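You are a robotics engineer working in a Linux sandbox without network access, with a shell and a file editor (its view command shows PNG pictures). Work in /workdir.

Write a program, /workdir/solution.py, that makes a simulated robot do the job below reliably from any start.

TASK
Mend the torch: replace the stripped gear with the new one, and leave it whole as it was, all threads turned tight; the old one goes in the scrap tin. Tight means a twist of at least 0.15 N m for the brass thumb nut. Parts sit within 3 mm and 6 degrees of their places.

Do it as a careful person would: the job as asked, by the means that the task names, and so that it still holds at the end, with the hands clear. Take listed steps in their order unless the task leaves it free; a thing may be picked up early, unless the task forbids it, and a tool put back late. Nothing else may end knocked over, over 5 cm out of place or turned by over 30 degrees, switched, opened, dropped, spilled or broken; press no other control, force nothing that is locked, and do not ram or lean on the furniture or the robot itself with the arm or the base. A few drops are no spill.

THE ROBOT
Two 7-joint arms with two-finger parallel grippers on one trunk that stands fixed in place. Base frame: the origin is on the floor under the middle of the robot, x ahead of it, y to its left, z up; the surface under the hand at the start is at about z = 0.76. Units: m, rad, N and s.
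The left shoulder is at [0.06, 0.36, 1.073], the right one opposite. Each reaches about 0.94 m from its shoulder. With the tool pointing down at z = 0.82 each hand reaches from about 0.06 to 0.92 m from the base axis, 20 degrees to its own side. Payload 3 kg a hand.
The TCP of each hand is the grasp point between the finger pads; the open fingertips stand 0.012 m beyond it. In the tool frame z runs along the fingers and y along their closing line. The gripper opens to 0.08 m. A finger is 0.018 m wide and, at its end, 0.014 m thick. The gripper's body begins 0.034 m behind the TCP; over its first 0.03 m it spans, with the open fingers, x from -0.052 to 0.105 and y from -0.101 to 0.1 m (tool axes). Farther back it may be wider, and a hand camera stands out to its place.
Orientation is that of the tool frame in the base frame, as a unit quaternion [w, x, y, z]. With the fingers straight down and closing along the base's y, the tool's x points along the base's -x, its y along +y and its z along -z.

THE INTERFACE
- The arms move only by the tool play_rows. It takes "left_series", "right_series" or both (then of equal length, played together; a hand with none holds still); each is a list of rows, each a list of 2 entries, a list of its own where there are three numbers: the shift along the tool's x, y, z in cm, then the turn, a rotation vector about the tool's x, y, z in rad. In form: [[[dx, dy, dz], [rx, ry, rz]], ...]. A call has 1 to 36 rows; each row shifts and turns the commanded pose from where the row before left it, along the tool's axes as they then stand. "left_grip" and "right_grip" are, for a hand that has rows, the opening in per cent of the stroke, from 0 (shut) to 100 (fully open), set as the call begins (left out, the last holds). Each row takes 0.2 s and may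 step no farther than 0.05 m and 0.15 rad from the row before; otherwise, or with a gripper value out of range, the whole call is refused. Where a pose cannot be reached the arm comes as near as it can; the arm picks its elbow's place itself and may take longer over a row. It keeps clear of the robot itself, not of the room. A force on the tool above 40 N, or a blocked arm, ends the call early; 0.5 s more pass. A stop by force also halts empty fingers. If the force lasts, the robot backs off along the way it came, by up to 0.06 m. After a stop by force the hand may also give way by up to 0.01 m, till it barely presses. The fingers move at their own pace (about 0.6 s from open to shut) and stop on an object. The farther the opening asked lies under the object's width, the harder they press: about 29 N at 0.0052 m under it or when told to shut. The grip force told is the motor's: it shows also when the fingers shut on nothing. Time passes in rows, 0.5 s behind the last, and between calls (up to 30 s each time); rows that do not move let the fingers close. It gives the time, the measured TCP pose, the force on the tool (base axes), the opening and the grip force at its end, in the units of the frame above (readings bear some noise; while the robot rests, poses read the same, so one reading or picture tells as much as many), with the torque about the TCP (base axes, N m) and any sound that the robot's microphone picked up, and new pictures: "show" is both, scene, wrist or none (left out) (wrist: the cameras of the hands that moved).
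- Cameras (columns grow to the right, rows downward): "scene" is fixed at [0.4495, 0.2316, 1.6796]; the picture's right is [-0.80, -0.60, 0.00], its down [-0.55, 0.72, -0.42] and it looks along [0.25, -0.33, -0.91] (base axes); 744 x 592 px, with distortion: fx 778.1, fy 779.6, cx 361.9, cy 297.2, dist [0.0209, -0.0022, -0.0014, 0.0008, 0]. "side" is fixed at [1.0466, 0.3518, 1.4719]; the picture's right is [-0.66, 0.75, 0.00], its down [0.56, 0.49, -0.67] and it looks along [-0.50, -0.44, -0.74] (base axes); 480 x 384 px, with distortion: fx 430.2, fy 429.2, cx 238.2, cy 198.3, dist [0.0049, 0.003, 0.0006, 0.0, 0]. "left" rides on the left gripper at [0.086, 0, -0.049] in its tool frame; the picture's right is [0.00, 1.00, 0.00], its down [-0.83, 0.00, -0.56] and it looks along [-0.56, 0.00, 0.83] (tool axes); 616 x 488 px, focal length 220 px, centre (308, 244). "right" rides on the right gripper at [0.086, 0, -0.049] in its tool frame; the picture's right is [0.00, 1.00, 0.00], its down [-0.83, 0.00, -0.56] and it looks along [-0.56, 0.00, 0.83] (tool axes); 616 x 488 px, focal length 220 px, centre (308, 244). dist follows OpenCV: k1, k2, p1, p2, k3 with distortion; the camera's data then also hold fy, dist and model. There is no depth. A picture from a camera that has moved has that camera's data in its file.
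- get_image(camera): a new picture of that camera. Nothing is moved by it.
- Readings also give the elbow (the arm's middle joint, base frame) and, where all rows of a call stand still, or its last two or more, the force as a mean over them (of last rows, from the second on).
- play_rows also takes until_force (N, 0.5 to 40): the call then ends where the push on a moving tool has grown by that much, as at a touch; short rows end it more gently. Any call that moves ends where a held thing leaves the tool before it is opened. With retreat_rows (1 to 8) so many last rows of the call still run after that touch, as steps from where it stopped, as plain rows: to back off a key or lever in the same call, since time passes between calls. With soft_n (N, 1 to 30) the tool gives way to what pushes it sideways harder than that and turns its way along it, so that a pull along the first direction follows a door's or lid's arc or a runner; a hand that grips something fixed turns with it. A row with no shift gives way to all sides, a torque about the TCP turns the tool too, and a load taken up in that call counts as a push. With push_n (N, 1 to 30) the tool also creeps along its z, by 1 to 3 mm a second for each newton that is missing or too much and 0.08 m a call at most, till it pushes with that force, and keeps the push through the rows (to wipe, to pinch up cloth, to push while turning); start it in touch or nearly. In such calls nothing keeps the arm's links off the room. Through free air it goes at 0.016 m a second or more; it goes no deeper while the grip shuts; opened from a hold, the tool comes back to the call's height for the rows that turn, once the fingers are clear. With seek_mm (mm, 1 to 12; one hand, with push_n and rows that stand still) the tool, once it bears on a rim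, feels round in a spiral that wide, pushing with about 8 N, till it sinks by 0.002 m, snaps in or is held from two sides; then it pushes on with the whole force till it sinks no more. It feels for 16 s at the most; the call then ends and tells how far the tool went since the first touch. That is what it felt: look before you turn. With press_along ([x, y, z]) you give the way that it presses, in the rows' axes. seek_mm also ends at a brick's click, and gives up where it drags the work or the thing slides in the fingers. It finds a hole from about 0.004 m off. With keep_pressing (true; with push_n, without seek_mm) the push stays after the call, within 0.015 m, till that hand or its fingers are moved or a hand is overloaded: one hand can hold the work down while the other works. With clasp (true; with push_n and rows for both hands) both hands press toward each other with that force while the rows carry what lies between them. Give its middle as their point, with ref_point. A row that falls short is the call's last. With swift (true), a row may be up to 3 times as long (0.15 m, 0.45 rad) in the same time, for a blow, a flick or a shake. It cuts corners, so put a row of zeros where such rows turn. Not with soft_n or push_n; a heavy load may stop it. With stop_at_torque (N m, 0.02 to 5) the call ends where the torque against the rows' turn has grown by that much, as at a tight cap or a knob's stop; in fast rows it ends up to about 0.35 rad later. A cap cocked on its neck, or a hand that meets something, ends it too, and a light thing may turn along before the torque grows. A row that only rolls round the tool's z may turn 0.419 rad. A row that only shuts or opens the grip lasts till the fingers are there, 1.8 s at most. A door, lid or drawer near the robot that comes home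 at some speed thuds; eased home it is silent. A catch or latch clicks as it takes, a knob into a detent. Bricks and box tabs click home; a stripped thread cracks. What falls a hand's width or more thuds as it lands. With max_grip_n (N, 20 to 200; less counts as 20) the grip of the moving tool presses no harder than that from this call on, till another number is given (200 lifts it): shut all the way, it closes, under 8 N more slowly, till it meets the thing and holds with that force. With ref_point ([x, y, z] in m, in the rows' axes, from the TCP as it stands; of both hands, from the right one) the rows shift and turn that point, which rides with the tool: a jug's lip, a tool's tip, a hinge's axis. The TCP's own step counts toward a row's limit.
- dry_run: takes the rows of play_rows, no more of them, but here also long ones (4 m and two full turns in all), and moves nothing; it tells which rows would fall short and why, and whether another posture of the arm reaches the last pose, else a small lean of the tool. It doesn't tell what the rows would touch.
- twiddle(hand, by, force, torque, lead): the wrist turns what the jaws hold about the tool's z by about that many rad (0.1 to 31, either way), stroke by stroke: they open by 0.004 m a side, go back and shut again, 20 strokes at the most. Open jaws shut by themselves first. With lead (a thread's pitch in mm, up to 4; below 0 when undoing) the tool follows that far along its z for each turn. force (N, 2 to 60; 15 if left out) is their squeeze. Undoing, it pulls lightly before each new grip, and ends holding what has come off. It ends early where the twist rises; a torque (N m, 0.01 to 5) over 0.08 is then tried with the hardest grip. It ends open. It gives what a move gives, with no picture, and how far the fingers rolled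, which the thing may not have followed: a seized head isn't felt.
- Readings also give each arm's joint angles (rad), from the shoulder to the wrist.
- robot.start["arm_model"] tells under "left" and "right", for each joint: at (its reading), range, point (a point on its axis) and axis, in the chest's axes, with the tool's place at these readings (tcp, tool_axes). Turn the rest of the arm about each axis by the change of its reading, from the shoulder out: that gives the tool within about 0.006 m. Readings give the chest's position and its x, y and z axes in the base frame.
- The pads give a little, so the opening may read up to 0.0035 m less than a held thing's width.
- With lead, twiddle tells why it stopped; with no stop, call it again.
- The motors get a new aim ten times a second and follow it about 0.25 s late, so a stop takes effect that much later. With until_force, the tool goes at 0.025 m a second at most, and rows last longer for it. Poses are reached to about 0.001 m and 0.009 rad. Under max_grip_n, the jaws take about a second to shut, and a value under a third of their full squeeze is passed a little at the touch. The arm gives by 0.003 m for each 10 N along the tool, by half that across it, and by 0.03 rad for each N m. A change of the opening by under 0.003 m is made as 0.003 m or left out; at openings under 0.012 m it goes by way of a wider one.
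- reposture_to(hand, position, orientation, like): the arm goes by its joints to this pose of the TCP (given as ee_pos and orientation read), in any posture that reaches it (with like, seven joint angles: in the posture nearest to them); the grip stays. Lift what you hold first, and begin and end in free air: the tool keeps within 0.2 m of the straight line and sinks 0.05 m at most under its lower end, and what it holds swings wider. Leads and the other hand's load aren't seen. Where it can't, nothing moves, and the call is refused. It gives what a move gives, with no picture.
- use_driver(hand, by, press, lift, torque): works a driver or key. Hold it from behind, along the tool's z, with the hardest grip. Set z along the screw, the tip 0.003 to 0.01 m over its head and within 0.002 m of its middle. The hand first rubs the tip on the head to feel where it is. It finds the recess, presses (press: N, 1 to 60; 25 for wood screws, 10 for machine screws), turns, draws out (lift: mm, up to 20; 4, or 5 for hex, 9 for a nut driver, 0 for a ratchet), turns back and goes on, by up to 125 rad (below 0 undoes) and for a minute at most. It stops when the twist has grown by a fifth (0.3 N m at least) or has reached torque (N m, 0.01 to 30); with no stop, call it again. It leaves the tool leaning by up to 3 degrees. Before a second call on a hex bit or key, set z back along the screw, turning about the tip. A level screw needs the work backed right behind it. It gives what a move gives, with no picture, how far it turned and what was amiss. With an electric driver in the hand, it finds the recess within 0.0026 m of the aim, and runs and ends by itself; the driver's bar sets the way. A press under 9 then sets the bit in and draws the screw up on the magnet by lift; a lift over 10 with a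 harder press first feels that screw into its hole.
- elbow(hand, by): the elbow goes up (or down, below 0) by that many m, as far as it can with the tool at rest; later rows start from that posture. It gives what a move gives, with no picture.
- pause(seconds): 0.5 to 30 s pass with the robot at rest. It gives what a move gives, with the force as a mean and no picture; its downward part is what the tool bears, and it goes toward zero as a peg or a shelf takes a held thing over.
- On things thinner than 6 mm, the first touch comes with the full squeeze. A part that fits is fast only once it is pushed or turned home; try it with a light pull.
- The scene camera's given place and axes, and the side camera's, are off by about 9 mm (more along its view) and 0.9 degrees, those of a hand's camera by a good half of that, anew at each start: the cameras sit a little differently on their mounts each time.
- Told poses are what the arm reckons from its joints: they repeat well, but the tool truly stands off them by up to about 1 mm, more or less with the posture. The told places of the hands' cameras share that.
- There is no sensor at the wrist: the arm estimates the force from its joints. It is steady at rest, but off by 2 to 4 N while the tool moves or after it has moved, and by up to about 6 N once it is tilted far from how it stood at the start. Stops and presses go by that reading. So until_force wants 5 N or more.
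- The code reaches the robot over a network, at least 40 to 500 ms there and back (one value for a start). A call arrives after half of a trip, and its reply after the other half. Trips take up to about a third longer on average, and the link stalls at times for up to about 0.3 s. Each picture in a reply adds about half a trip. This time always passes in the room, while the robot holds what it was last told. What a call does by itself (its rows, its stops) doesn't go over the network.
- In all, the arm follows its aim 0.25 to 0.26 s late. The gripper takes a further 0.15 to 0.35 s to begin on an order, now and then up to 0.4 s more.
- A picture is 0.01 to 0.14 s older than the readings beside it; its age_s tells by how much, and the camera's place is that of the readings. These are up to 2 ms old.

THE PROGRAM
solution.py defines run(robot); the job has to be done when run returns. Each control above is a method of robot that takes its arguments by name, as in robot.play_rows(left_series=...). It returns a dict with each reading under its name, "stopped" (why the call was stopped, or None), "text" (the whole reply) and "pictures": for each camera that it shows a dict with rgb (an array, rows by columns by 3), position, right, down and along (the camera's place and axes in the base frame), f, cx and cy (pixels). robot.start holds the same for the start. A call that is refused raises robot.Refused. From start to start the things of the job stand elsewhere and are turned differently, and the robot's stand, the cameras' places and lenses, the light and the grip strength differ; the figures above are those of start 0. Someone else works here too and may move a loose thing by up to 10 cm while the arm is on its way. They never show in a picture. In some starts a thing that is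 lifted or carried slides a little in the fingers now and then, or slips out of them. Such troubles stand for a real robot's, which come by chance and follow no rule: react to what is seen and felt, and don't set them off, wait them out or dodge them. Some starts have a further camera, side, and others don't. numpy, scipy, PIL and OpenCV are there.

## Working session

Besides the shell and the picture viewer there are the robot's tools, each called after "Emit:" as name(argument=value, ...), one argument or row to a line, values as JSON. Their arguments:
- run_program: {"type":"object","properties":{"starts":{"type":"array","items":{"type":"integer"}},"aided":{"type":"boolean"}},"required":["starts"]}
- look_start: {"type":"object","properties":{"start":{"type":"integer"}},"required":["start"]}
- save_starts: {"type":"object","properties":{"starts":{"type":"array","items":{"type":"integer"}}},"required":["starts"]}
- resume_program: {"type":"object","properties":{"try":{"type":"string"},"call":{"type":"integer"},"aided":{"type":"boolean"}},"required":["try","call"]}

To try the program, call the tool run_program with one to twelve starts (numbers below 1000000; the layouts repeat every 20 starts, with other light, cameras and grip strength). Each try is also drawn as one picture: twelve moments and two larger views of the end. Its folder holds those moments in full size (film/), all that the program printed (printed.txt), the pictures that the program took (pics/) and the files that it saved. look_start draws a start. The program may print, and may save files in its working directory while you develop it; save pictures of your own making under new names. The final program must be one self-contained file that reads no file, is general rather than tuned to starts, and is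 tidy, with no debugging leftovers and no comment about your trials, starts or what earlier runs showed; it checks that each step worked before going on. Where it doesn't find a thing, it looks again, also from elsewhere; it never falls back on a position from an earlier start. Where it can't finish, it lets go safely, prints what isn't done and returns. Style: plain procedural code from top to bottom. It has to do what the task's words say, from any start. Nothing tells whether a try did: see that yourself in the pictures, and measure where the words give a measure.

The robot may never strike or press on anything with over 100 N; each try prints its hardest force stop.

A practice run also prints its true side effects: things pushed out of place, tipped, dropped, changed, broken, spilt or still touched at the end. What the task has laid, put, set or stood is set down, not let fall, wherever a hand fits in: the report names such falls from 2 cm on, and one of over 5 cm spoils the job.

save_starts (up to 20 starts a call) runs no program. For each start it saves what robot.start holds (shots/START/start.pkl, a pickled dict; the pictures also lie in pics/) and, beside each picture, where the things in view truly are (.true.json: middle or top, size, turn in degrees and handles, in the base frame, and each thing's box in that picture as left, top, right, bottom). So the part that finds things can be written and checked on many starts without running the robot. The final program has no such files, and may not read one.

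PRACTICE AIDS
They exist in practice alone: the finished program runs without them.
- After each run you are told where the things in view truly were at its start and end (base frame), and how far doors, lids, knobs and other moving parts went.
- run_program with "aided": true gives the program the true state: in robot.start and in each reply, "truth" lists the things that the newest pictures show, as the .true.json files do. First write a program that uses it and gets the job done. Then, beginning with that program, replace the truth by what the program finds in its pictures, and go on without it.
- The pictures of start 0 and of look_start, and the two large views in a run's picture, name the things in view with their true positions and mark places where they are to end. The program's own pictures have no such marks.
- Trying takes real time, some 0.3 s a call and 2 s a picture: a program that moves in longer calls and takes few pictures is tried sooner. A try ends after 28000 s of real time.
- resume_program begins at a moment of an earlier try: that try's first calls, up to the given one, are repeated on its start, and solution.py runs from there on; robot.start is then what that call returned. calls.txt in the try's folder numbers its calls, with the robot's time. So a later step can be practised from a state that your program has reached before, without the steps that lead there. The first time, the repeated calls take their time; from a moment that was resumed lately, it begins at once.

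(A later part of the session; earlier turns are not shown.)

Emit:
run_program(
  starts=[201,204,206,208,209,212,214,215,216,219],
  aided=true,
)

```text
start 201: the program ran to its end; ended at 903 s after 438 calls; force stops 0; side effects: none; picture: runs/050_start201/film.png
truly, at the start (base frame, m): torch body middle [0.812, 0.137, 0.792], turned -92.0 degrees; new gear middle [0.822, -0.119, 0.769], turned -92.0 degrees; torch cover middle [0.811, 0.11, 0.798], turned -92.0 degrees; brass thumb nut middle [0.813, 0.169, 0.818], turned -92.0 degrees; brass thumb nut middle [0.808, 0.03, 0.818], turned -92.0 degrees; torch crank middle [0.809, 0.068, 0.842], turned -92.0 degrees; scrap top [0.926, -0.14, 0.764], turned 49.0 degrees
truly, at the end (base frame, m): torch body middle [0.795, 0.153, 0.792], turned -96.0 degrees; new gear middle [0.793, 0.136, 0.781], turned -158.0 degrees; torch cover middle [0.792, 0.126, 0.798], turned -96.0 degrees; brass thumb nut middle [0.789, 0.388, 0.767], turned 165.0 degrees; brass thumb nut middle [0.803, 0.348, 0.767], turned 7.0 degrees; torch crank middle [0.805, 0.1, 0.842], turned -1.0 degrees; stripped gear middle [0.712, 0.169, 0.769], turned 2.0 degrees; scrap top [0.926, -0.14, 0.764], turned 49.0 degrees; leaflet middle [0.991, 0.146, 0.905], turned -90.0 degrees; scrap tin middle [0.926, -0.14, 0.771], turned 49.0 degrees; marmalade jar middle [1.13, 0.05, 0.822], turned -90.0 degrees; salt shaker middle [1.14, -0.07, 0.804], turned 90.0 degrees; dial middle [1.02, 0.42, 0.808], turned to 0.0 degrees (shut 0.0, open 355.0); kitchen timer middle [1.02, 0.42, 0.777], turned -110.0 degrees; pepper mill middle [1.12, -0.15, 0.85], turned 90.0 degrees; butter dish lid middle [1.16, 0.27,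 0.804], turned 100.0 degrees
truly, parts that move: dial turns from 0 (shut) to 355 (open) degrees: 0 at the start, 0 to 0 on the way, 0 at the end; table spoon drawer slides from 0 (shut) to 160 (open) mm: 0 at the start, 0 to 0 on the way, 0 at the end
drop cover z77 at [-1.  0.] -> q0.95 z12 T1; drop bridge z74 at [-23.  -1.] -> q1.00 z31 T1; drop old gear z67 at [-9. -1.] -> q0.97 z11 T3; drop new gear z56 at [-9.  0.] -> q0.99 z12 T1; drop bridge z62 at [-24.   0.] -> q0.93 z31 T0; drop cover z77 at [2. 0.] -> q0.94 z12 T1;

start 204: the program ran to its end; ended at 559 s after 232 calls; force stops 0; side effects: none; picture: runs/050_start204/film.png
truly, at the start (base frame, m): torch body middle [0.672, 0.082, 0.792], turned -93.0 degrees; new gear middle [0.669, -0.134, 0.769], turned -86.0 degrees; torch cover middle [0.671, 0.055, 0.798], turned -93.0 degrees; brass thumb nut middle [0.674, 0.114, 0.818], turned -93.0 degrees; brass thumb nut middle [0.667, -0.025, 0.818], turned -93.0 degrees; torch crank middle [0.669, 0.013, 0.842], turned -93.0 degrees; scrap top [0.679, -0.258, 0.764], turned -159.0 degrees; scrap tin middle [0.679, -0.258, 0.771], turned -159.0 degrees; dial middle [0.87, 0.32, 0.808], turned to 0.0 degrees (shut 0.0, open 355.0); leaflet middle [0.81, 0.053, 0.905], turned -90.0 degrees; kitchen timer middle [0.87, 0.32, 0.777], turned -110.0 degrees
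truly, at the end (base frame, m): torch body middle [0.639, 0.08, 0.792], turned -80.0 degrees; small white gear middle [0.637, 0.09, 0.781], turned -80.0 degrees; new gear middle [0.639, -0.132, 0.769], turned -86.0 degrees; blue gear bridge middle [0.639, 0.077, 0.798], turned -80.0 degrees; torch cover middle [0.648, 0.247, 0.797], turned -13.0 degrees; brass thumb nut middle [0.64, 0.328, 0.767], turned 147.0 degrees; brass thumb nut middle [0.579, -0.111, 0.767], turned 162.0 degrees; torch crank middle [0.681, 0.284, 0.786], turned 112.0 degrees; stripped gear middle [0.642, 0.063, 0.781], turned -80.0 degrees; scrap top [0.679, -0.258, 0.764], turned -159.0 degrees; scrap tin middle [0.679, -0.258, 0.771], turned -159.0 degrees
truly, parts that move: dial turns from 0 (shut) to 355 (open) degrees: 0 at the start, 0 to 0 on the way, 0 at the end; table spoon drawer slides from 0 (shut) to 160 (open) mm: 0 at the start, 0 to 0 on the way, 0 at the end
drop cover z76 at [-162.   24.] -> q0.69 z-8 T63; Stopped: the cover lies where no hand can get at it. Not done: open the torch, change the gear, close the torch, scrap the old gear, put the torch back.

start 206: the program ran to its end; ended at 664 s after 304 calls; force stops 0; side effects: wt big on the floor; wt cover on the floor; wt crank on the floor; picture: runs/050_start206/film.png
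truly, at the start (base frame, m): torch body middle [0.703, 0.248, 0.792], turned -103.0 degrees; new gear middle [0.657, -0.022, 0.769], turned 133.0 degrees; torch cover middle [0.697, 0.222, 0.798], turned -103.0 degrees; brass thumb nut middle [0.711, 0.28, 0.818], turned -103.0 degrees; brass thumb nut middle [0.679, 0.145, 0.818], turned -103.0 degrees; torch crank middle [0.688, 0.181, 0.842], turned -103.0 degrees; scrap top [0.656, -0.154, 0.764], turned -121.0 degrees; scrap tin middle [0.656, -0.154, 0.771], turned -121.0 degrees
truly, at the end (base frame, m): torch body middle [0.705, 0.252, 0.792], turned -100.0 degrees; small white gear middle [0.707, 0.262, 0.781], turned -100.0 degrees; new gear middle [0.655, -0.027, 0.769], turned 132.0 degrees; big black gear middle [0.372, 0.345, 0.037], turned 92.0 degrees; blue gear bridge middle [0.704, 0.248, 0.798], turned -100.0 degrees; torch cover middle [0.374, 0.319, 0.037], turned 95.0 degrees; brass thumb nut middle [0.719, 0.009, 0.767], turned 159.0 degrees; brass thumb nut middle [0.657, 0.027, 0.767], turned -46.0 degrees; torch crank middle [0.37, 0.372, 0.011], turned 92.0 degrees; stripped gear middle [0.702, 0.235, 0.781], turned -100.0 degrees; scrap top [0.656, -0.154, 0.764], turned -121.0 degrees; scrap tin middle [0.656, -0.154, 0.771], turned -121.0 degrees
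truly, parts that move: dial turns from 0 (shut) to 355 (open) degrees: 0 at the start, 0 to 0 on the way, 0 at the end
drop tail nut z46 at [197.   7.] -> q0.88 z4 T159; drop head nut z116 at [76. 28.] -> q1.00 z52 T0; drop cover z76 at [-99. -16.] -> q0.33 z-28 T14; Stopped: the cover is nowhere to be seen. Not done: open the torch, change the gear, close the torch, scrap the old gear, put the torch back.

start 208: the program ran to its end; ended at 985 s after 492 calls; force stops 0; side effects: none; picture: runs/050_start208/film.png
truly, at the start (base frame, m): torch body middle [0.711, 0.318, 0.792], turned -87.0 degrees; new gear middle [0.671, 0.011, 0.769], turned -133.0 degrees; torch cover middle [0.712, 0.291, 0.798], turned -87.0 degrees; brass thumb nut middle [0.709, 0.351, 0.818], turned -87.0 degrees; brass thumb nut middle [0.716, 0.212, 0.818], turned -87.0 degrees; torch crank middle [0.715, 0.249, 0.842], turned -87.0 degrees; scrap top [0.746, -0.09, 0.764], turned 101.0 degrees; scrap tin middle [0.746, -0.09, 0.771], turned 101.0 degrees
truly, at the end (base frame, m): torch body middle [0.717, 0.337, 0.792], turned -75.0 degrees; new gear middle [0.721, 0.32, 0.781], turned 81.0 degrees; torch cover middle [0.724, 0.311, 0.798], turned -74.0 degrees; brass thumb nut middle [0.778, 0.499, 0.767], turned 171.0 degrees; brass thumb nut middle [0.704, 0.061, 0.767], turned 152.0 degrees; torch crank middle [0.746, 0.291, 0.842], turned 18.0 degrees; stripped gear middle [0.671, -0.081, 0.769], turned 8.0 degrees; scrap top [0.746, -0.09, 0.764], turned 101.0 degrees; leaflet middle [0.892, 0.192, 0.905], turned -90.0 degrees; dial middle [0.92, 0.47, 0.808], turned to 0.0 degrees (shut 0.0, open 355.0); kitchen timer middle [0.92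, 0.47, 0.777], turned -110.0 degrees; butter dish lid middle [1.06, 0.32, 0.804], turned 100.0 degrees; butter dish middle [1.06, 0.32, 0.768], turned 100.0 degrees; marmalade jar middle [1.03, 0.1, 0.822], turned -90.0 degrees; scrap tin middle [0.746, -0.09, 0.771], turned 101.0 degrees; salt shaker middle [1.04, -0.02, 0.804], turned 90.0 degrees
truly, parts that move: dial turns from 0 (shut) to 355 (open) degrees: 0 at the start, 0 to 0 on the way, 0 at the end
drop cover z77 at [ 88. -34.] -> q0.84 z22 T36; -> q0.79 z29 T46; drop bridge z73 at [ 31. -89.] -> q1.00 z0 T0; drop old gear z97 at [115. -54.] -> q0.78 z8 T22; drop new gear z54 at [-9. -1.] -> q0.99 z14 T2; drop bridge z73 at [-24.  -0.] -> q0.98 z32 T1; drop cover z33 at [-0. -0.] -> q0.96 z13 T0;

start 209: the program ran to its end; ended at 880 s after 423 calls; force stops 0; side effects: none; picture: runs/050_start209/film.png
truly, at the start (base frame, m): torch body middle [0.771, 0.154, 0.792], turned -96.0 degrees; new gear middle [0.68, 0.056, 0.769], turned 138.0 degrees; torch cover middle [0.768, 0.127, 0.798], turned -96.0 degrees; brass thumb nut middle [0.775, 0.186, 0.818], turned -96.0 degrees; brass thumb nut middle [0.76, 0.048, 0.818], turned -96.0 degrees; torch crank middle [0.764, 0.085, 0.842], turned -96.0 degrees; scrap top [0.792, -0.049, 0.764], turned -104.0 degrees; scrap tin middle [0.792, -0.049, 0.771], turned -104.0 degrees; leaflet middle [0.927, 0.177, 0.905], turned -90.0 degrees
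truly, at the end (base frame, m): torch body middle [0.755, 0.154, 0.792], turned -91.0 degrees; new gear middle [0.755, 0.137, 0.781], turned 156.0 degrees; torch cover middle [0.754, 0.127, 0.798], turned -91.0 degrees; brass thumb nut middle [0.739, 0.418, 0.767], turned 142.0 degrees; brass thumb nut middle [0.664, -0.141, 0.767], turned 93.0 degrees; torch crank middle [0.769, 0.1, 0.842], turned 1.0 degrees; stripped gear middle [0.709, -0.06, 0.769], turned -85.0 degrees; scrap top [0.792, -0.049, 0.764], turned -104.0 degrees; leaflet middle [0.927, 0.177, 0.905], turned -90.0 degrees; scrap tin middle [0.792, -0.049, 0.771], turned -104.0 degrees; marmalade jar middle [1.08, 0.1, 0.822], turned -90.0 degrees; salt shaker middle [1.09, -0.02, 0.804], turned 90.0 degrees; pepper mill middle [1.07, -0.1, 0.85], turned 90.0 degrees; butter dish lid middle [1.11, 0.32, 0.804], turned 100.0 degrees; dial middle [0.97, 0.47, 0.808], turned to 0.0 degrees (shut 0.0, open 355.0); butter dish middle [1.11, 0.32, 0.768], turned 100.0 degrees
truly, parts that move: dial turns from 0 (shut) to 355 (open) degrees: 0 at the start, 0 to 0 on the way, 0 at the end
drop cover z51 at [0. 0.] -> q0.96 z12 T1; drop bridge z64 at [-24.   0.] -> q0.99 z31 T1; drop old gear z71 at [ 57. -13.] -> q0.97 z11 T3; drop new gear z63 at [-10.   0.] -> q0.94 z14 T1; drop cover z37 at [-0. -0.] -> q0.99 z29 T12;

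start 212: the program ran to its end; ended at 365 s after 156 calls; force stops 0; side effects: wt gear on the floor; picture: runs/050_start212/film.png
truly, at the start (base frame, m): torch body middle [0.694, 0.122, 0.792], turned -108.0 degrees; new gear middle [0.764, -0.094, 0.769], turned 109.0 degrees; torch cover middle [0.686, 0.096, 0.798], turned -108.0 degrees; brass thumb nut middle [0.704, 0.153, 0.818], turned -108.0 degrees; brass thumb nut middle [0.661, 0.02, 0.818], turned -108.0 degrees; torch crank middle [0.673, 0.056, 0.842], turned -108.0 degrees; scrap top [0.679, -0.134, 0.764], turned 102.0 degrees; scrap tin middle [0.679, -0.134, 0.771], turned 102.0 degrees; leaflet middle [0.879, 0.014, 0.905], turned -92.0 degrees
truly, at the end (base frame, m): torch body middle [0.698, 0.12, 0.792], turned -103.0 degrees; new gear middle [0.763, -0.024, 0.009], turned 113.0 degrees; torch cover middle [0.692, 0.094, 0.798], turned -103.0 degrees; brass thumb nut middle [0.705, 0.152, 0.818], turned -103.0 degrees; brass thumb nut middle [0.67, -0.084, 0.767], turned -41.0 degrees; torch crank middle [0.701, 0.066, 0.842], turned -7.0 degrees; scrap top [0.682, -0.143, 0.764], turned 105.0 degrees
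truly, parts that move: dial turns from 0 (shut) to 355 (open) degrees: 0 at the start, 0 to 0 on the way, 0 at the end; table spoon drawer slides from 0 (shut) to 160 (open) mm: 0 at the start, 0 to 0 on the way, 0 at the end
drop tail nut z92 at [167. -19.] -> q0.98 z0 T0; Stopped: the new gear is nowhere to be seen. Not done: open the torch, change the gear, close the torch, scrap the old gear, put the torch back.

start 214: the program ran to its end; ended at 606 s after 249 calls; force stops 0; side effects: none; picture: runs/050_start214/film.png
truly, at the start (base frame, m): torch body middle [0.776, 0.265, 0.792], turned -91.0 degrees; new gear middle [0.813, 0.1, 0.769], turned -51.0 degrees; torch cover middle [0.775, 0.238, 0.798], turned -91.0 degrees; brass thumb nut middle [0.776, 0.298, 0.818], turned -91.0 degrees; brass thumb nut middle [0.774, 0.159, 0.818], turned -91.0 degrees; torch crank middle [0.775, 0.196, 0.842], turned -91.0 degrees; scrap top [0.878, -0.039, 0.764], turned 10.0 degrees
truly, at the end (base frame, m): torch body middle [0.774, 0.264, 0.792], turned -85.0 degrees; small white gear middle [0.773, 0.275, 0.781], turned -85.0 degrees; new gear middle [0.731, 0.018, 0.769], turned -56.0 degrees; big black gear middle [0.845, 0.387, 0.796], turned 74.0 degrees; blue gear bridge middle [0.774, 0.26, 0.798], turned -85.0 degrees; torch cover middle [0.822, 0.403, 0.797], turned -51.0 degrees; brass thumb nut middle [0.757, 0.547, 0.767], turned 141.0 degrees; brass thumb nut middle [0.712, 0.088, 0.767], turned -176.0 degrees; torch crank middle [0.87, 0.412, 0.786], turned 74.0 degrees; stripped gear middle [0.775, 0.247, 0.781], turned -85.0 degrees; scrap top [0.878, -0.039, 0.764], turned 10.0 degrees
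truly, parts that move: dial turns from 0 (shut) to 355 (open) degrees: 0 at the start, 0 to 0 on the way, 0 at the end
-> q0.94 z0 T0; drop cover z77 at [-139.   30.] -> q0.55 z-23 T18; Stopped: the cover lies where no hand can get at it. Not done: open the torch, change the gear, close the torch, scrap the old gear, put the torch back.

start 215: the program ran to its end; ended at 999 s after 504 calls; force stops 1, the hardest at 40 N; side effects: none; picture: runs/050_start215/film.png
truly, at the start (base frame, m): torch body middle [0.791, 0.158, 0.792], turned -95.0 degrees; new gear middle [0.704, 0.106, 0.769], turned 151.0 degrees; torch cover middle [0.789, 0.131, 0.798], turned -95.0 degrees; brass thumb nut middle [0.794, 0.19, 0.818], turned -95.0 degrees; brass thumb nut middle [0.782, 0.052, 0.818], turned -95.0 degrees; torch crank middle [0.785, 0.089, 0.842], turned -95.0 degrees; scrap top [0.842, -0.078, 0.764], turned 18.0 degrees
truly, at the end (base frame, m): torch body middle [0.763, 0.155, 0.792], turned -95.0 degrees; new gear middle [0.762, 0.137, 0.781], turned 105.0 degrees; torch cover middle [0.761, 0.127, 0.798], turned -95.0 degrees; brass thumb nut middle [0.754, 0.419, 0.767], turned 149.0 degrees; brass thumb nut middle [0.68, -0.084, 0.767], turned 126.0 degrees; torch crank middle [0.774, 0.101, 0.842], turned 0.0 degrees; stripped gear middle [0.724, -0.064, 0.769], turned 2.0 degrees; scrap top [0.842, -0.078, 0.764], turned 18.0 degrees; leaflet middle [0.94, 0.202, 0.905], turned -92.0 degrees; scrap tin middle [0.842, -0.078, 0.771], turned 18.0 degrees; marmalade jar middle [1.08, 0.1, 0.822], turned -90.0 degrees; salt shaker middle [1.09, -0.02, 0.804], turned 90.0 degrees; pepper mill middle [1.07, -0.1,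 0.85], turned 90.0 degrees; butter dish lid middle [1.11, 0.32, 0.804], turned 100.0 degrees; butter dish middle [1.11, 0.32, 0.768], turned 100.0 degrees; dial middle [0.97, 0.47, 0.808], turned to 0.0 degrees (shut 0.0, open 355.0)
truly, parts that move: dial turns from 0 (shut) to 355 (open) degrees: 0 at the start, 0 to 0 on the way, 0 at the end
drop head nut z80 at [-60.   0.] -> q0.90 z57 T1; drop cover z77 at [-86.   2.] -> q0.88 z40 T24; drop bridge z69 at [ 10. -21.] -> q0.98 z13 T20; drop old gear z72 at [ 8. -2.] -> q0.94 z19 T28; drop new gear z72 at [-10.   0.] -> q0.98 z14 T1; drop bridge z39 at [138. -73.] -> q1.00 z0 T0; drop cover z78 at [-12.  -1.] -> q0.99 z51 T2;

start 216: the program ran to its end; ended at 822 s after 467 calls; force stops 0; side effects: none; picture: runs/050_start216/film.png
truly, at the start (base frame, m): torch body middle [0.782, 0.15, 0.792], turned -103.0 degrees; new gear middle [0.793, -0.051, 0.769], turned 42.0 degrees; torch cover middle [0.776, 0.124, 0.798], turned -103.0 degrees; brass thumb nut middle [0.789, 0.182, 0.818], turned -103.0 degrees; brass thumb nut middle [0.758, 0.047, 0.818], turned -103.0 degrees; torch crank middle [0.766, 0.083, 0.842], turned -103.0 degrees; scrap top [0.809, -0.158, 0.764], turned -171.0 degrees; scrap tin middle [0.809, -0.158, 0.771], turned -171.0 degrees
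truly, at the end (base frame, m): torch body middle [0.777, 0.159, 0.792], turned -95.0 degrees; new gear middle [0.775, 0.141, 0.781], turned -21.0 degrees; torch cover middle [0.774, 0.132, 0.798], turned -95.0 degrees; brass thumb nut middle [0.769, 0.347, 0.767], turned 171.0 degrees; brass thumb nut middle [0.661, -0.011, 0.767], turned -89.0 degrees; torch crank middle [0.787, 0.106, 0.842], turned 1.0 degrees; stripped gear middle [0.693, -0.093, 0.769], turned 28.0 degrees; scrap top [0.809, -0.158, 0.764], turned -171.0 degrees; leaflet middle [0.947, 0.08, 0.905], turned -89.0 degrees; scrap tin middle [0.809, -0.158, 0.771], turned -171.0 degrees; marmalade jar middle [1.08, 0.05, 0.822], turned -90.0 degrees; salt shaker middle [1.09, -0.07, 0.804], turned 90.0 degrees; dial middle [0.97, 0.42, 0.808], turned to 0.0 degrees (shut 0.0, open 355.0); butter dish lid middle [1.11, 0.27, 0.804], turned 100.0 degrees; kitchen timer middle [0.97, 0.42, 0.777], turned -110.0 degrees; pepper mill middle [1.07, -0.15, 0.85], turned 90.0 degrees
truly, parts that move: dial turns from 0 (shut) to 355 (open) degrees: 0 at the start, 0 to 0 on the way, 0 at the end
drop head nut z94 at [-79.  -3.] -> q0.96 z50 T1; drop cover z78 at [-0. -0.] -> q0.97 z13 T0; drop bridge z74 at [  3. -59.] -> q1.00 z0 T0; drop old gear z72 at [ 59. -17.] -> q0.92 z13 T3; drop new gear z71 at [-10.   0.] -> q0.96 z14 T3; drop bridge z73 at [-23.  -0.] -> q0.99 z32 T1; drop cover z14 at [-0.  0.]

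start 219: the program ran to its end; ended at 1230 s after 503 calls; force stops 0; side effects: wt bridge on the floor; picture: runs/050_start219/film.png
truly, at the start (base frame, m): torch body middle [0.807, 0.296, 0.792], turned -96.0 degrees; new gear middle [0.769, -0.047, 0.769], turned 42.0 degrees; torch cover middle [0.804, 0.269, 0.798], turned -96.0 degrees; brass thumb nut middle [0.811, 0.328, 0.818], turned -96.0 degrees; brass thumb nut middle [0.796, 0.19, 0.818], turned -96.0 degrees; torch crank middle [0.8, 0.227, 0.842], turned -96.0 degrees; scrap top [0.811, 0.09, 0.764], turned 111.0 degrees; scrap tin middle [0.811, 0.09, 0.771], turned 111.0 degrees
truly, at the end (base frame, m): torch body middle [0.787, 0.294, 0.792], turned -92.0 degrees; small white gear middle [0.788, 0.305, 0.781], turned -92.0 degrees; new gear middle [0.795, 0.158, 0.769], turned -30.0 degrees; blue gear bridge middle [0.659, -0.402, 0.007], turned -82.0 degrees; torch cover middle [0.789, 0.46, 0.786], turned 0.0 degrees; brass thumb nut middle [0.759, 0.521, 0.767], turned -25.0 degrees; brass thumb nut middle [0.71, 0.046, 0.767], turned 115.0 degrees; torch crank middle [0.813, 0.475, 0.826], turned 98.0 degrees; stripped gear middle [0.728, -0.06, 0.769], turned -122.0 degrees; scrap top [0.742, 0.089, 0.764], turned 115.0 degrees
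truly, parts that move: dial turns from 0 (shut) to 355 (open) degrees: 0 at the start, 0 to 0 on the way, 0 at the end
drop cover z75 at [1. 0.] -> q0.97 z11 T1; drop bridge z73 at [ 35. -18.] -> q0.98 z9 T17; drop old gear z73 at [-9. -1.] -> q0.95 z9 T3; drop new gear z72 at [149. -10.] -> q0.57 z1 T20; -> q0.50 z-0 T47; -> q0.69 z-1 T10; -> q0.34 z110 T13; -> q0.52 z9 T12; -> q0.31 z27 T10; -> q0.37 z77 T4; -> q0.54 z9 T8; -> q0.76 z10 T12; -> q0.33 z11 T171; Stopped: the bridge is nowhere to be seen. Not done: change the gear, close the torch, scrap the old gear, put the torch back.
```

```bash
cd /workdir; ls; ls runs | tail -30; cat sh.sh lg.sh mk.py
```

```text
D.pkl
Ls0.pkl
Ls1.pkl
Ls2.pkl
Sc.pkl
bun.py
calib.py
dbg.py
dev.py
e.py
e1.py
e2.py
ed.py
fcal.py
fcal2.py
he14.npy
lay.py
lay2.py
layouts.pkl
lg.sh
m14.npy
mk.py
mock.py
mock2.py
mockall.sh
old_e_move.py
pics
refit.py
runs
sh.sh
shots
show.py
solution.py
src
src_014
src_016
src_018
src_028
src_038
src_042
src_049
start0
t1.py
t10.py
t11.py
t12.py
t13.py
t14.py
t15.py
t16.py
t17.py
t18.py
t19.py
t2.py
t20.py
t21.py
t22.py
t23.py
t24.py
t25.py
t26.py
t27.py
t28.py
t29.py
t3.py
t30.py
t31.py
t32.py
t4.py
t5.py
t6.py
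t7.py
t8.py
t9.py
tl.sh
tools.py
tri.py
v
x1.py
x2.py
x3.py
x4.py
x5.py
xlib.py
xp.py
041_start89
042_start100
042_start102
042_start103
042_start104
042_start105
042_start106
042_start107
042_start110
042_start111
042_start113
042_start117
042_start118
043_start111
044_start103
045_start118
046_start117
047_start118
048_start103
049_start113
050_start201
050_start204
050_start206
050_start208
050_start209
050_start212
050_start214
050_start215
050_start216
050_start219
# sh.sh run [width]: short log
grep -v "^ *#.* n=1 " runs/$1/log.txt | grep -v "^ *#.*F=.*[0-9] *$" | grep -v "^ *#.*\] *$"| grep -v "> search\|> free_spot\|EXTRA\|> find\|take_stock" | sed "s/stopped in row//; s/(left hand)://; s/the force on the tool ch.*/TOUCH/; s/{'until_force': 7}/uf/; s/ tilt 0//; s/^ *//; s/ Tz=[-0-9.]*//; s/ g=[0-9.]*//; s/ d=\[[^]]*\]//; s/  */ /g" | awk '/^fit@/{k=$1 $2 $3; sub(/q=.*/,"",k); match($0,/q=[0-9.]+/); q=substr($0,RSTART+2,4); if(k==pk){ if(q>pq){pq=q; pl=$0}; next} if(pl)print pl; pk=k; pq=q; pl=$0; next} {if(pl)print pl; pl=""; pk=""; print}' | cut -c1-${2:-130}
# lg.sh run from-pattern to-pattern
sed -n "/$2/,/$3/p" runs/$1/log.txt | grep -v "tin_goal" | sed "s/stopped in row//; s/(left hand)://; s/the force on the tool changed.*/TOUCH/; s/{'until_force': 7}/uf/; s/ tilt 0//; s/^ *//; s/ Tz=[-0-9.]*//; s/ g=[0-9.]*//; s/  */ /g; s/{'max_grip_n': \([0-9]*\)}/g\1/" | grep -v "^[<>] find" | cut -c1-${4:-150}
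"""mk.py [final] [stop=N] [ck=path] [extra=file]"""
import sys,glob,base64
o=dict(a.split('=') if '=' in a else (a,1) for a in sys.argv[1:])
s=''.join(open(f).read() for f in sorted(glob.glob('/workdir/src/*.py')))
if 'final' not in o:
    if 'extra' in o: s+='\n'+open(o['extra']).read()
    steps=('survey','make_room','swing_crank','take_nut_off','take_out','take_old_gear_out','mount_part','screw_on','scrap_old_gear','slide_torch')
    s+=f"\n_STOP={o.get('stop',0)}\n_STEPS={steps!r}\n_CK={base64.b64encode(open(o['ck'],'rb').read()) if 'ck' in o else None!r}\n"+open('/workdir/dbg.py').read()
open('/workdir/solution.py','w').write(s)
```

```bash
cd /workdir; python3 mk.py final; bash sh.sh 050_start212 | head -150; cat runs/050_start212/printed.txt | tail -20
```

```text
> survey
> calibrate right [view, view, view]
< calibrate 0.9524 3s
> calibrate left [view, view, view]
< calibrate 0.9330 4s
< search [(683.3 96.0 760.8 y-108.0), 0.9648] 16s
< search [(682.7 -134.1 760.1 y101.8), 0.9649] 3s
< search [(767.7 -93.3 760.0 y0.0), 1.0000] 1s
< survey None 68s
ck1 survey call 20 t=45 real=68
> make_room
> best_torch_place
< best_torch_place (683.3 96.0 760.8 y-108.0) 4s
> bring_near new gear (767.7 -93.3 760.0 y0.0) [arr]
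> drag_out new gear
< drag_out False 1s
< free_spot [0.0085, (627.4 -51.3 760.0 y60.0)] 3s
> grasp right new gear 0.0000 0.1000
fit@24 new gear q=0.95 (765.8 -93.7 760.0 y0.0) err [1.8 0.3 0. ] 
< find True 1s
< grasp True 16s
> lift right new gear
look@29 held new gear err [ 1.5 -0.5 -0.3] w=0.011
fit@29 new gear q=0.70 (765.5 -93.5 780.6 y-0.1) err [ 1.5 -0.5 0.6] 
< lift True 4s
> lay_aside right new gear (767.7 -93.3 760.0 y0.0) 0.0000 0.1000 [arr]
< free_spot [0.0085, (627.4 -51.3 760.0 y60.0)] 3s
> set_down right new gear (627.4 -51.3 760.0 y60.0)
look@31 held new gear err [0.5 0.8 1. ] w=0.011
fit@31 new gear q=0.51 (627.5 -52.2 791.1 y59.7) err [0.5 0.8 1.1] 
fit@31 tin q=0.67 (680.8 -134.0 760.6 y102.0) err [1.8 0. 0.6] -0.0
#32 [84] r n=9 uf (627.9 -52.6 782.1 y60.6) F=[0.2, 1.7, -0.4] w=0.011 STOP: 9 (right hand): TOUCH
< set_down True 13s
< lay_aside True 15s
> slide_torch (683.3 96.0 760.8 y-108.0) 0.0060
< slide_torch None 0s
< make_room (683.3 96.0 760.8 y-108.0) 43s
ck2 make_room call 34 t=87 real=111
> swing_crank 1.6500
fit@38 body q=0.89 (686.3 97.5 761.0 y-107.9) err [0.6 1.2 1.2] 0.1
< find True 2s
fit@39 crank q=0.83 (678.2 72.3 772.5 y-107.8) 
> grasp left crank
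fit@41 body q=0.88 (686.1 97.3 760.8 y-107.9) err [0.4 1. 0.9] 0.1
< find True 2s
< grasp True 7s
fit@49 body q=0.96 (685.0 96.3 760.8 y-108.0) err [-0.6 -0. 0.8] -0.0
< find True 1s
fit@50 crank q=0.95 (677.3 71.1 772.3 y-13.4) 
< swing_crank None 38s
ck3 swing_crank call 50 t=123 real=149
> take_nut_off tail nut
> unscrew tail nut
> grasp left tail nut -1.7292
fit@52 body q=0.81 (686.8 95.7 760.6 y-107.8) err [ 1.1 -0.6 0.4] 0.2
< find True 2s
< grasp True 9s
fit@59 body q=0.78 (687.3 95.3 760.3 y-107.4) err [0.4 0.1 0.2] -0.4
> drags_torch tail nut 1 4
nuts [(0, 818), (50, 818)] body -108.0
fit@63 tail nut q=0.65 (663.1 19.4 811.3 y153.3) err [1.1 0.4 0.3] 
nuts [(0, 818), (56, 818)] body -108.0
fit@65 tail nut q=0.62 (663.1 19.6 811.4 y153.3) err [1.1 0.6 0.4] 
nuts [(0, 818), (62, 818)] body -108.0
fit@67 tail nut q=0.60 (662.5 19.4 811.5 y153.3) err [0.5 0.4 0.5] 
nuts [(0, 818), (68, 818)] body -108.0
fit@69 tail nut q=0.58 (662.5 19.4 811.4 y153.2) err [0.5 0.4 0.4] 
< drags_torch False 21s
fit@73 body q=0.77 (688.1 95.2 760.4 y-106.6) err [ 0.9 -0.9 0.3] 0.4
fit@79 body q=0.77 (688.6 95.4 760.3 y-106.1) err [ 1.1 -0.7 0.2] -0.1
fit@85 body q=0.76 (688.9 95.0 760.2 y-105.6) err [ 0.2 -1. 0.1] 0.4
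fit@91 body q=0.78 (689.3 94.1 760.1 y-105.2) err [ 0.3 -0.8 0.1] -0.2
fit@97 body q=0.78 (690.2 94.2 760.3 y-104.7) err [ 1.1 -0.7 0.2] 0.3
fit@103 body q=0.77 (690.4 94.0 760.1 y-104.3) err [ 1.1 -0.8 0.1] -0.3
fit@109 body q=0.77 (691.2 93.9 760.0 y-103.6) err [ 0.6 -0.9 -0. ] 0.4
fit@115 body q=0.75 (692.1 94.2 760.1 y-103.1) err [ 1.2 -0.5 0.1] -0.1
> comes_off tail nut
fit@120 body q=0.84 (690.8 93.3 760.3 y-102.8) err [-1.2 -0.4 0. ] 0.2
< comes_off True 4s
> lift left tail nut
look@122 held tail nut err [-0.1 -0.3 0.6] w=0.0241
fit@122 tail nut q=0.52 (673.9 16.7 852.3 y56.7) err [-0.1 -0.3 0.3] 
< lift True 3s
< unscrew True 193s
< free_spot [0.0100, (702.5 308.6 760.0 y180.0)] 1s
< free_spot [0.0074, (762.4 68.6 760.0 y0.0)] 1s
< free_spot [0.0063, (627.3 -191.3 760.0 y-150.0)] 1s
> park tail nut (673.9 16.7 852.6 y56.7) [arr]
> pick tail nut
> lay_aside left tail nut (673.9 16.7 852.6 y56.7)
< free_spot [0.0074, (612.3 -111.3 760.0 y0.0)] 1s
> set_down left tail nut (612.3 -111.3 760.0 y0.0)
DROP tail nut (635.7 -63.9 852.1 y21.0) w 0.0
#125 [264] l n=13 (635.3 -63.8 869.6 y21.0) F=[0.1, -0.4, 0.2] w=0.0 q=[ 1. 0.8 -0.5 1.5 0.4 1. 0.8] STOP: dropped 
look@126 held tail nut err [-34. 20.9 91.9] w=0.0
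< search_fallen [(670.4 -83.2 760.0 y21.0), 0.9803] 14s
< find False 14s
< set_down False 23s
< lay_aside False 24s
> pick tail nut
> bring_near tail nut (670.4 -83.2 760.0 y21.0)
> drag_out tail nut
< drag_out False 0s
< free_spot [0.0074, (612.3 -111.3 760.0 y0.0)] 1s
> grasp left tail nut 3.1416 -0.1000
fit@133 tail nut q=0.91 (670.2 -83.7 760.0 y21.0) err [0.2 0.3 0. ] 
< find True 2s
#135 [294] l n=8 uf (669.4 -83.9 795.1 y-159.1) F=[0.2, 0.6, 1.2] w=0.0319 STOP: 5 TOUCH
#136 [295] l n=5 uf (669.4 -84.5 794.9 y-159.1) F=[-0.6, -0.7, 1.6] w=0.0319 STOP: 3 TOUCH
fit@139 tin q=0.72 (681.3 -143.9 759.4 y104.9) err [-0.7 -0.9 -0.6] -0.1
fit@139 new gear q=0.00 (627.9 -51.5 760.7 y60.3) err [-135.1 -27.5 760.7] 
fit@139 tail nut q=0.98 (670.6 -83.5 760.0 y21.0) err [0.6 0.5 0. ] 
fit@140 new gear q=0.03 (612.2 -66.5 760.0 y60.3) err [-150.8 -42.5 760. ] 
< search [(618.5 -126.3 760.0 y60.3), 0.1667] 4s
< search [(768.1 -77.7 760.0 y60.3), 0.4211] 3s
< search [(767.9 -73.1 760.0 y60.3), 0.4359] 4s
< search [(767.5 -123.7 760.0 y60.3), 0.4324] 4s
< search [(767.8 -53.1 760.0 y60.3), 0.3243] 4s
< search [(767.3 -92.0 760.0 y60.3), 0.4722] 6s
< search [(770.2 -113.3 760.0 y60.3), 0.4146] 5s
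drop tail nut z92 at [167. -19.] -> q0.98 z0 T0; Stopped: the new gear is nowhere to be seen. Not done: open the torch, change the gear, close the torch, scrap the old gear, put the torch back.
```

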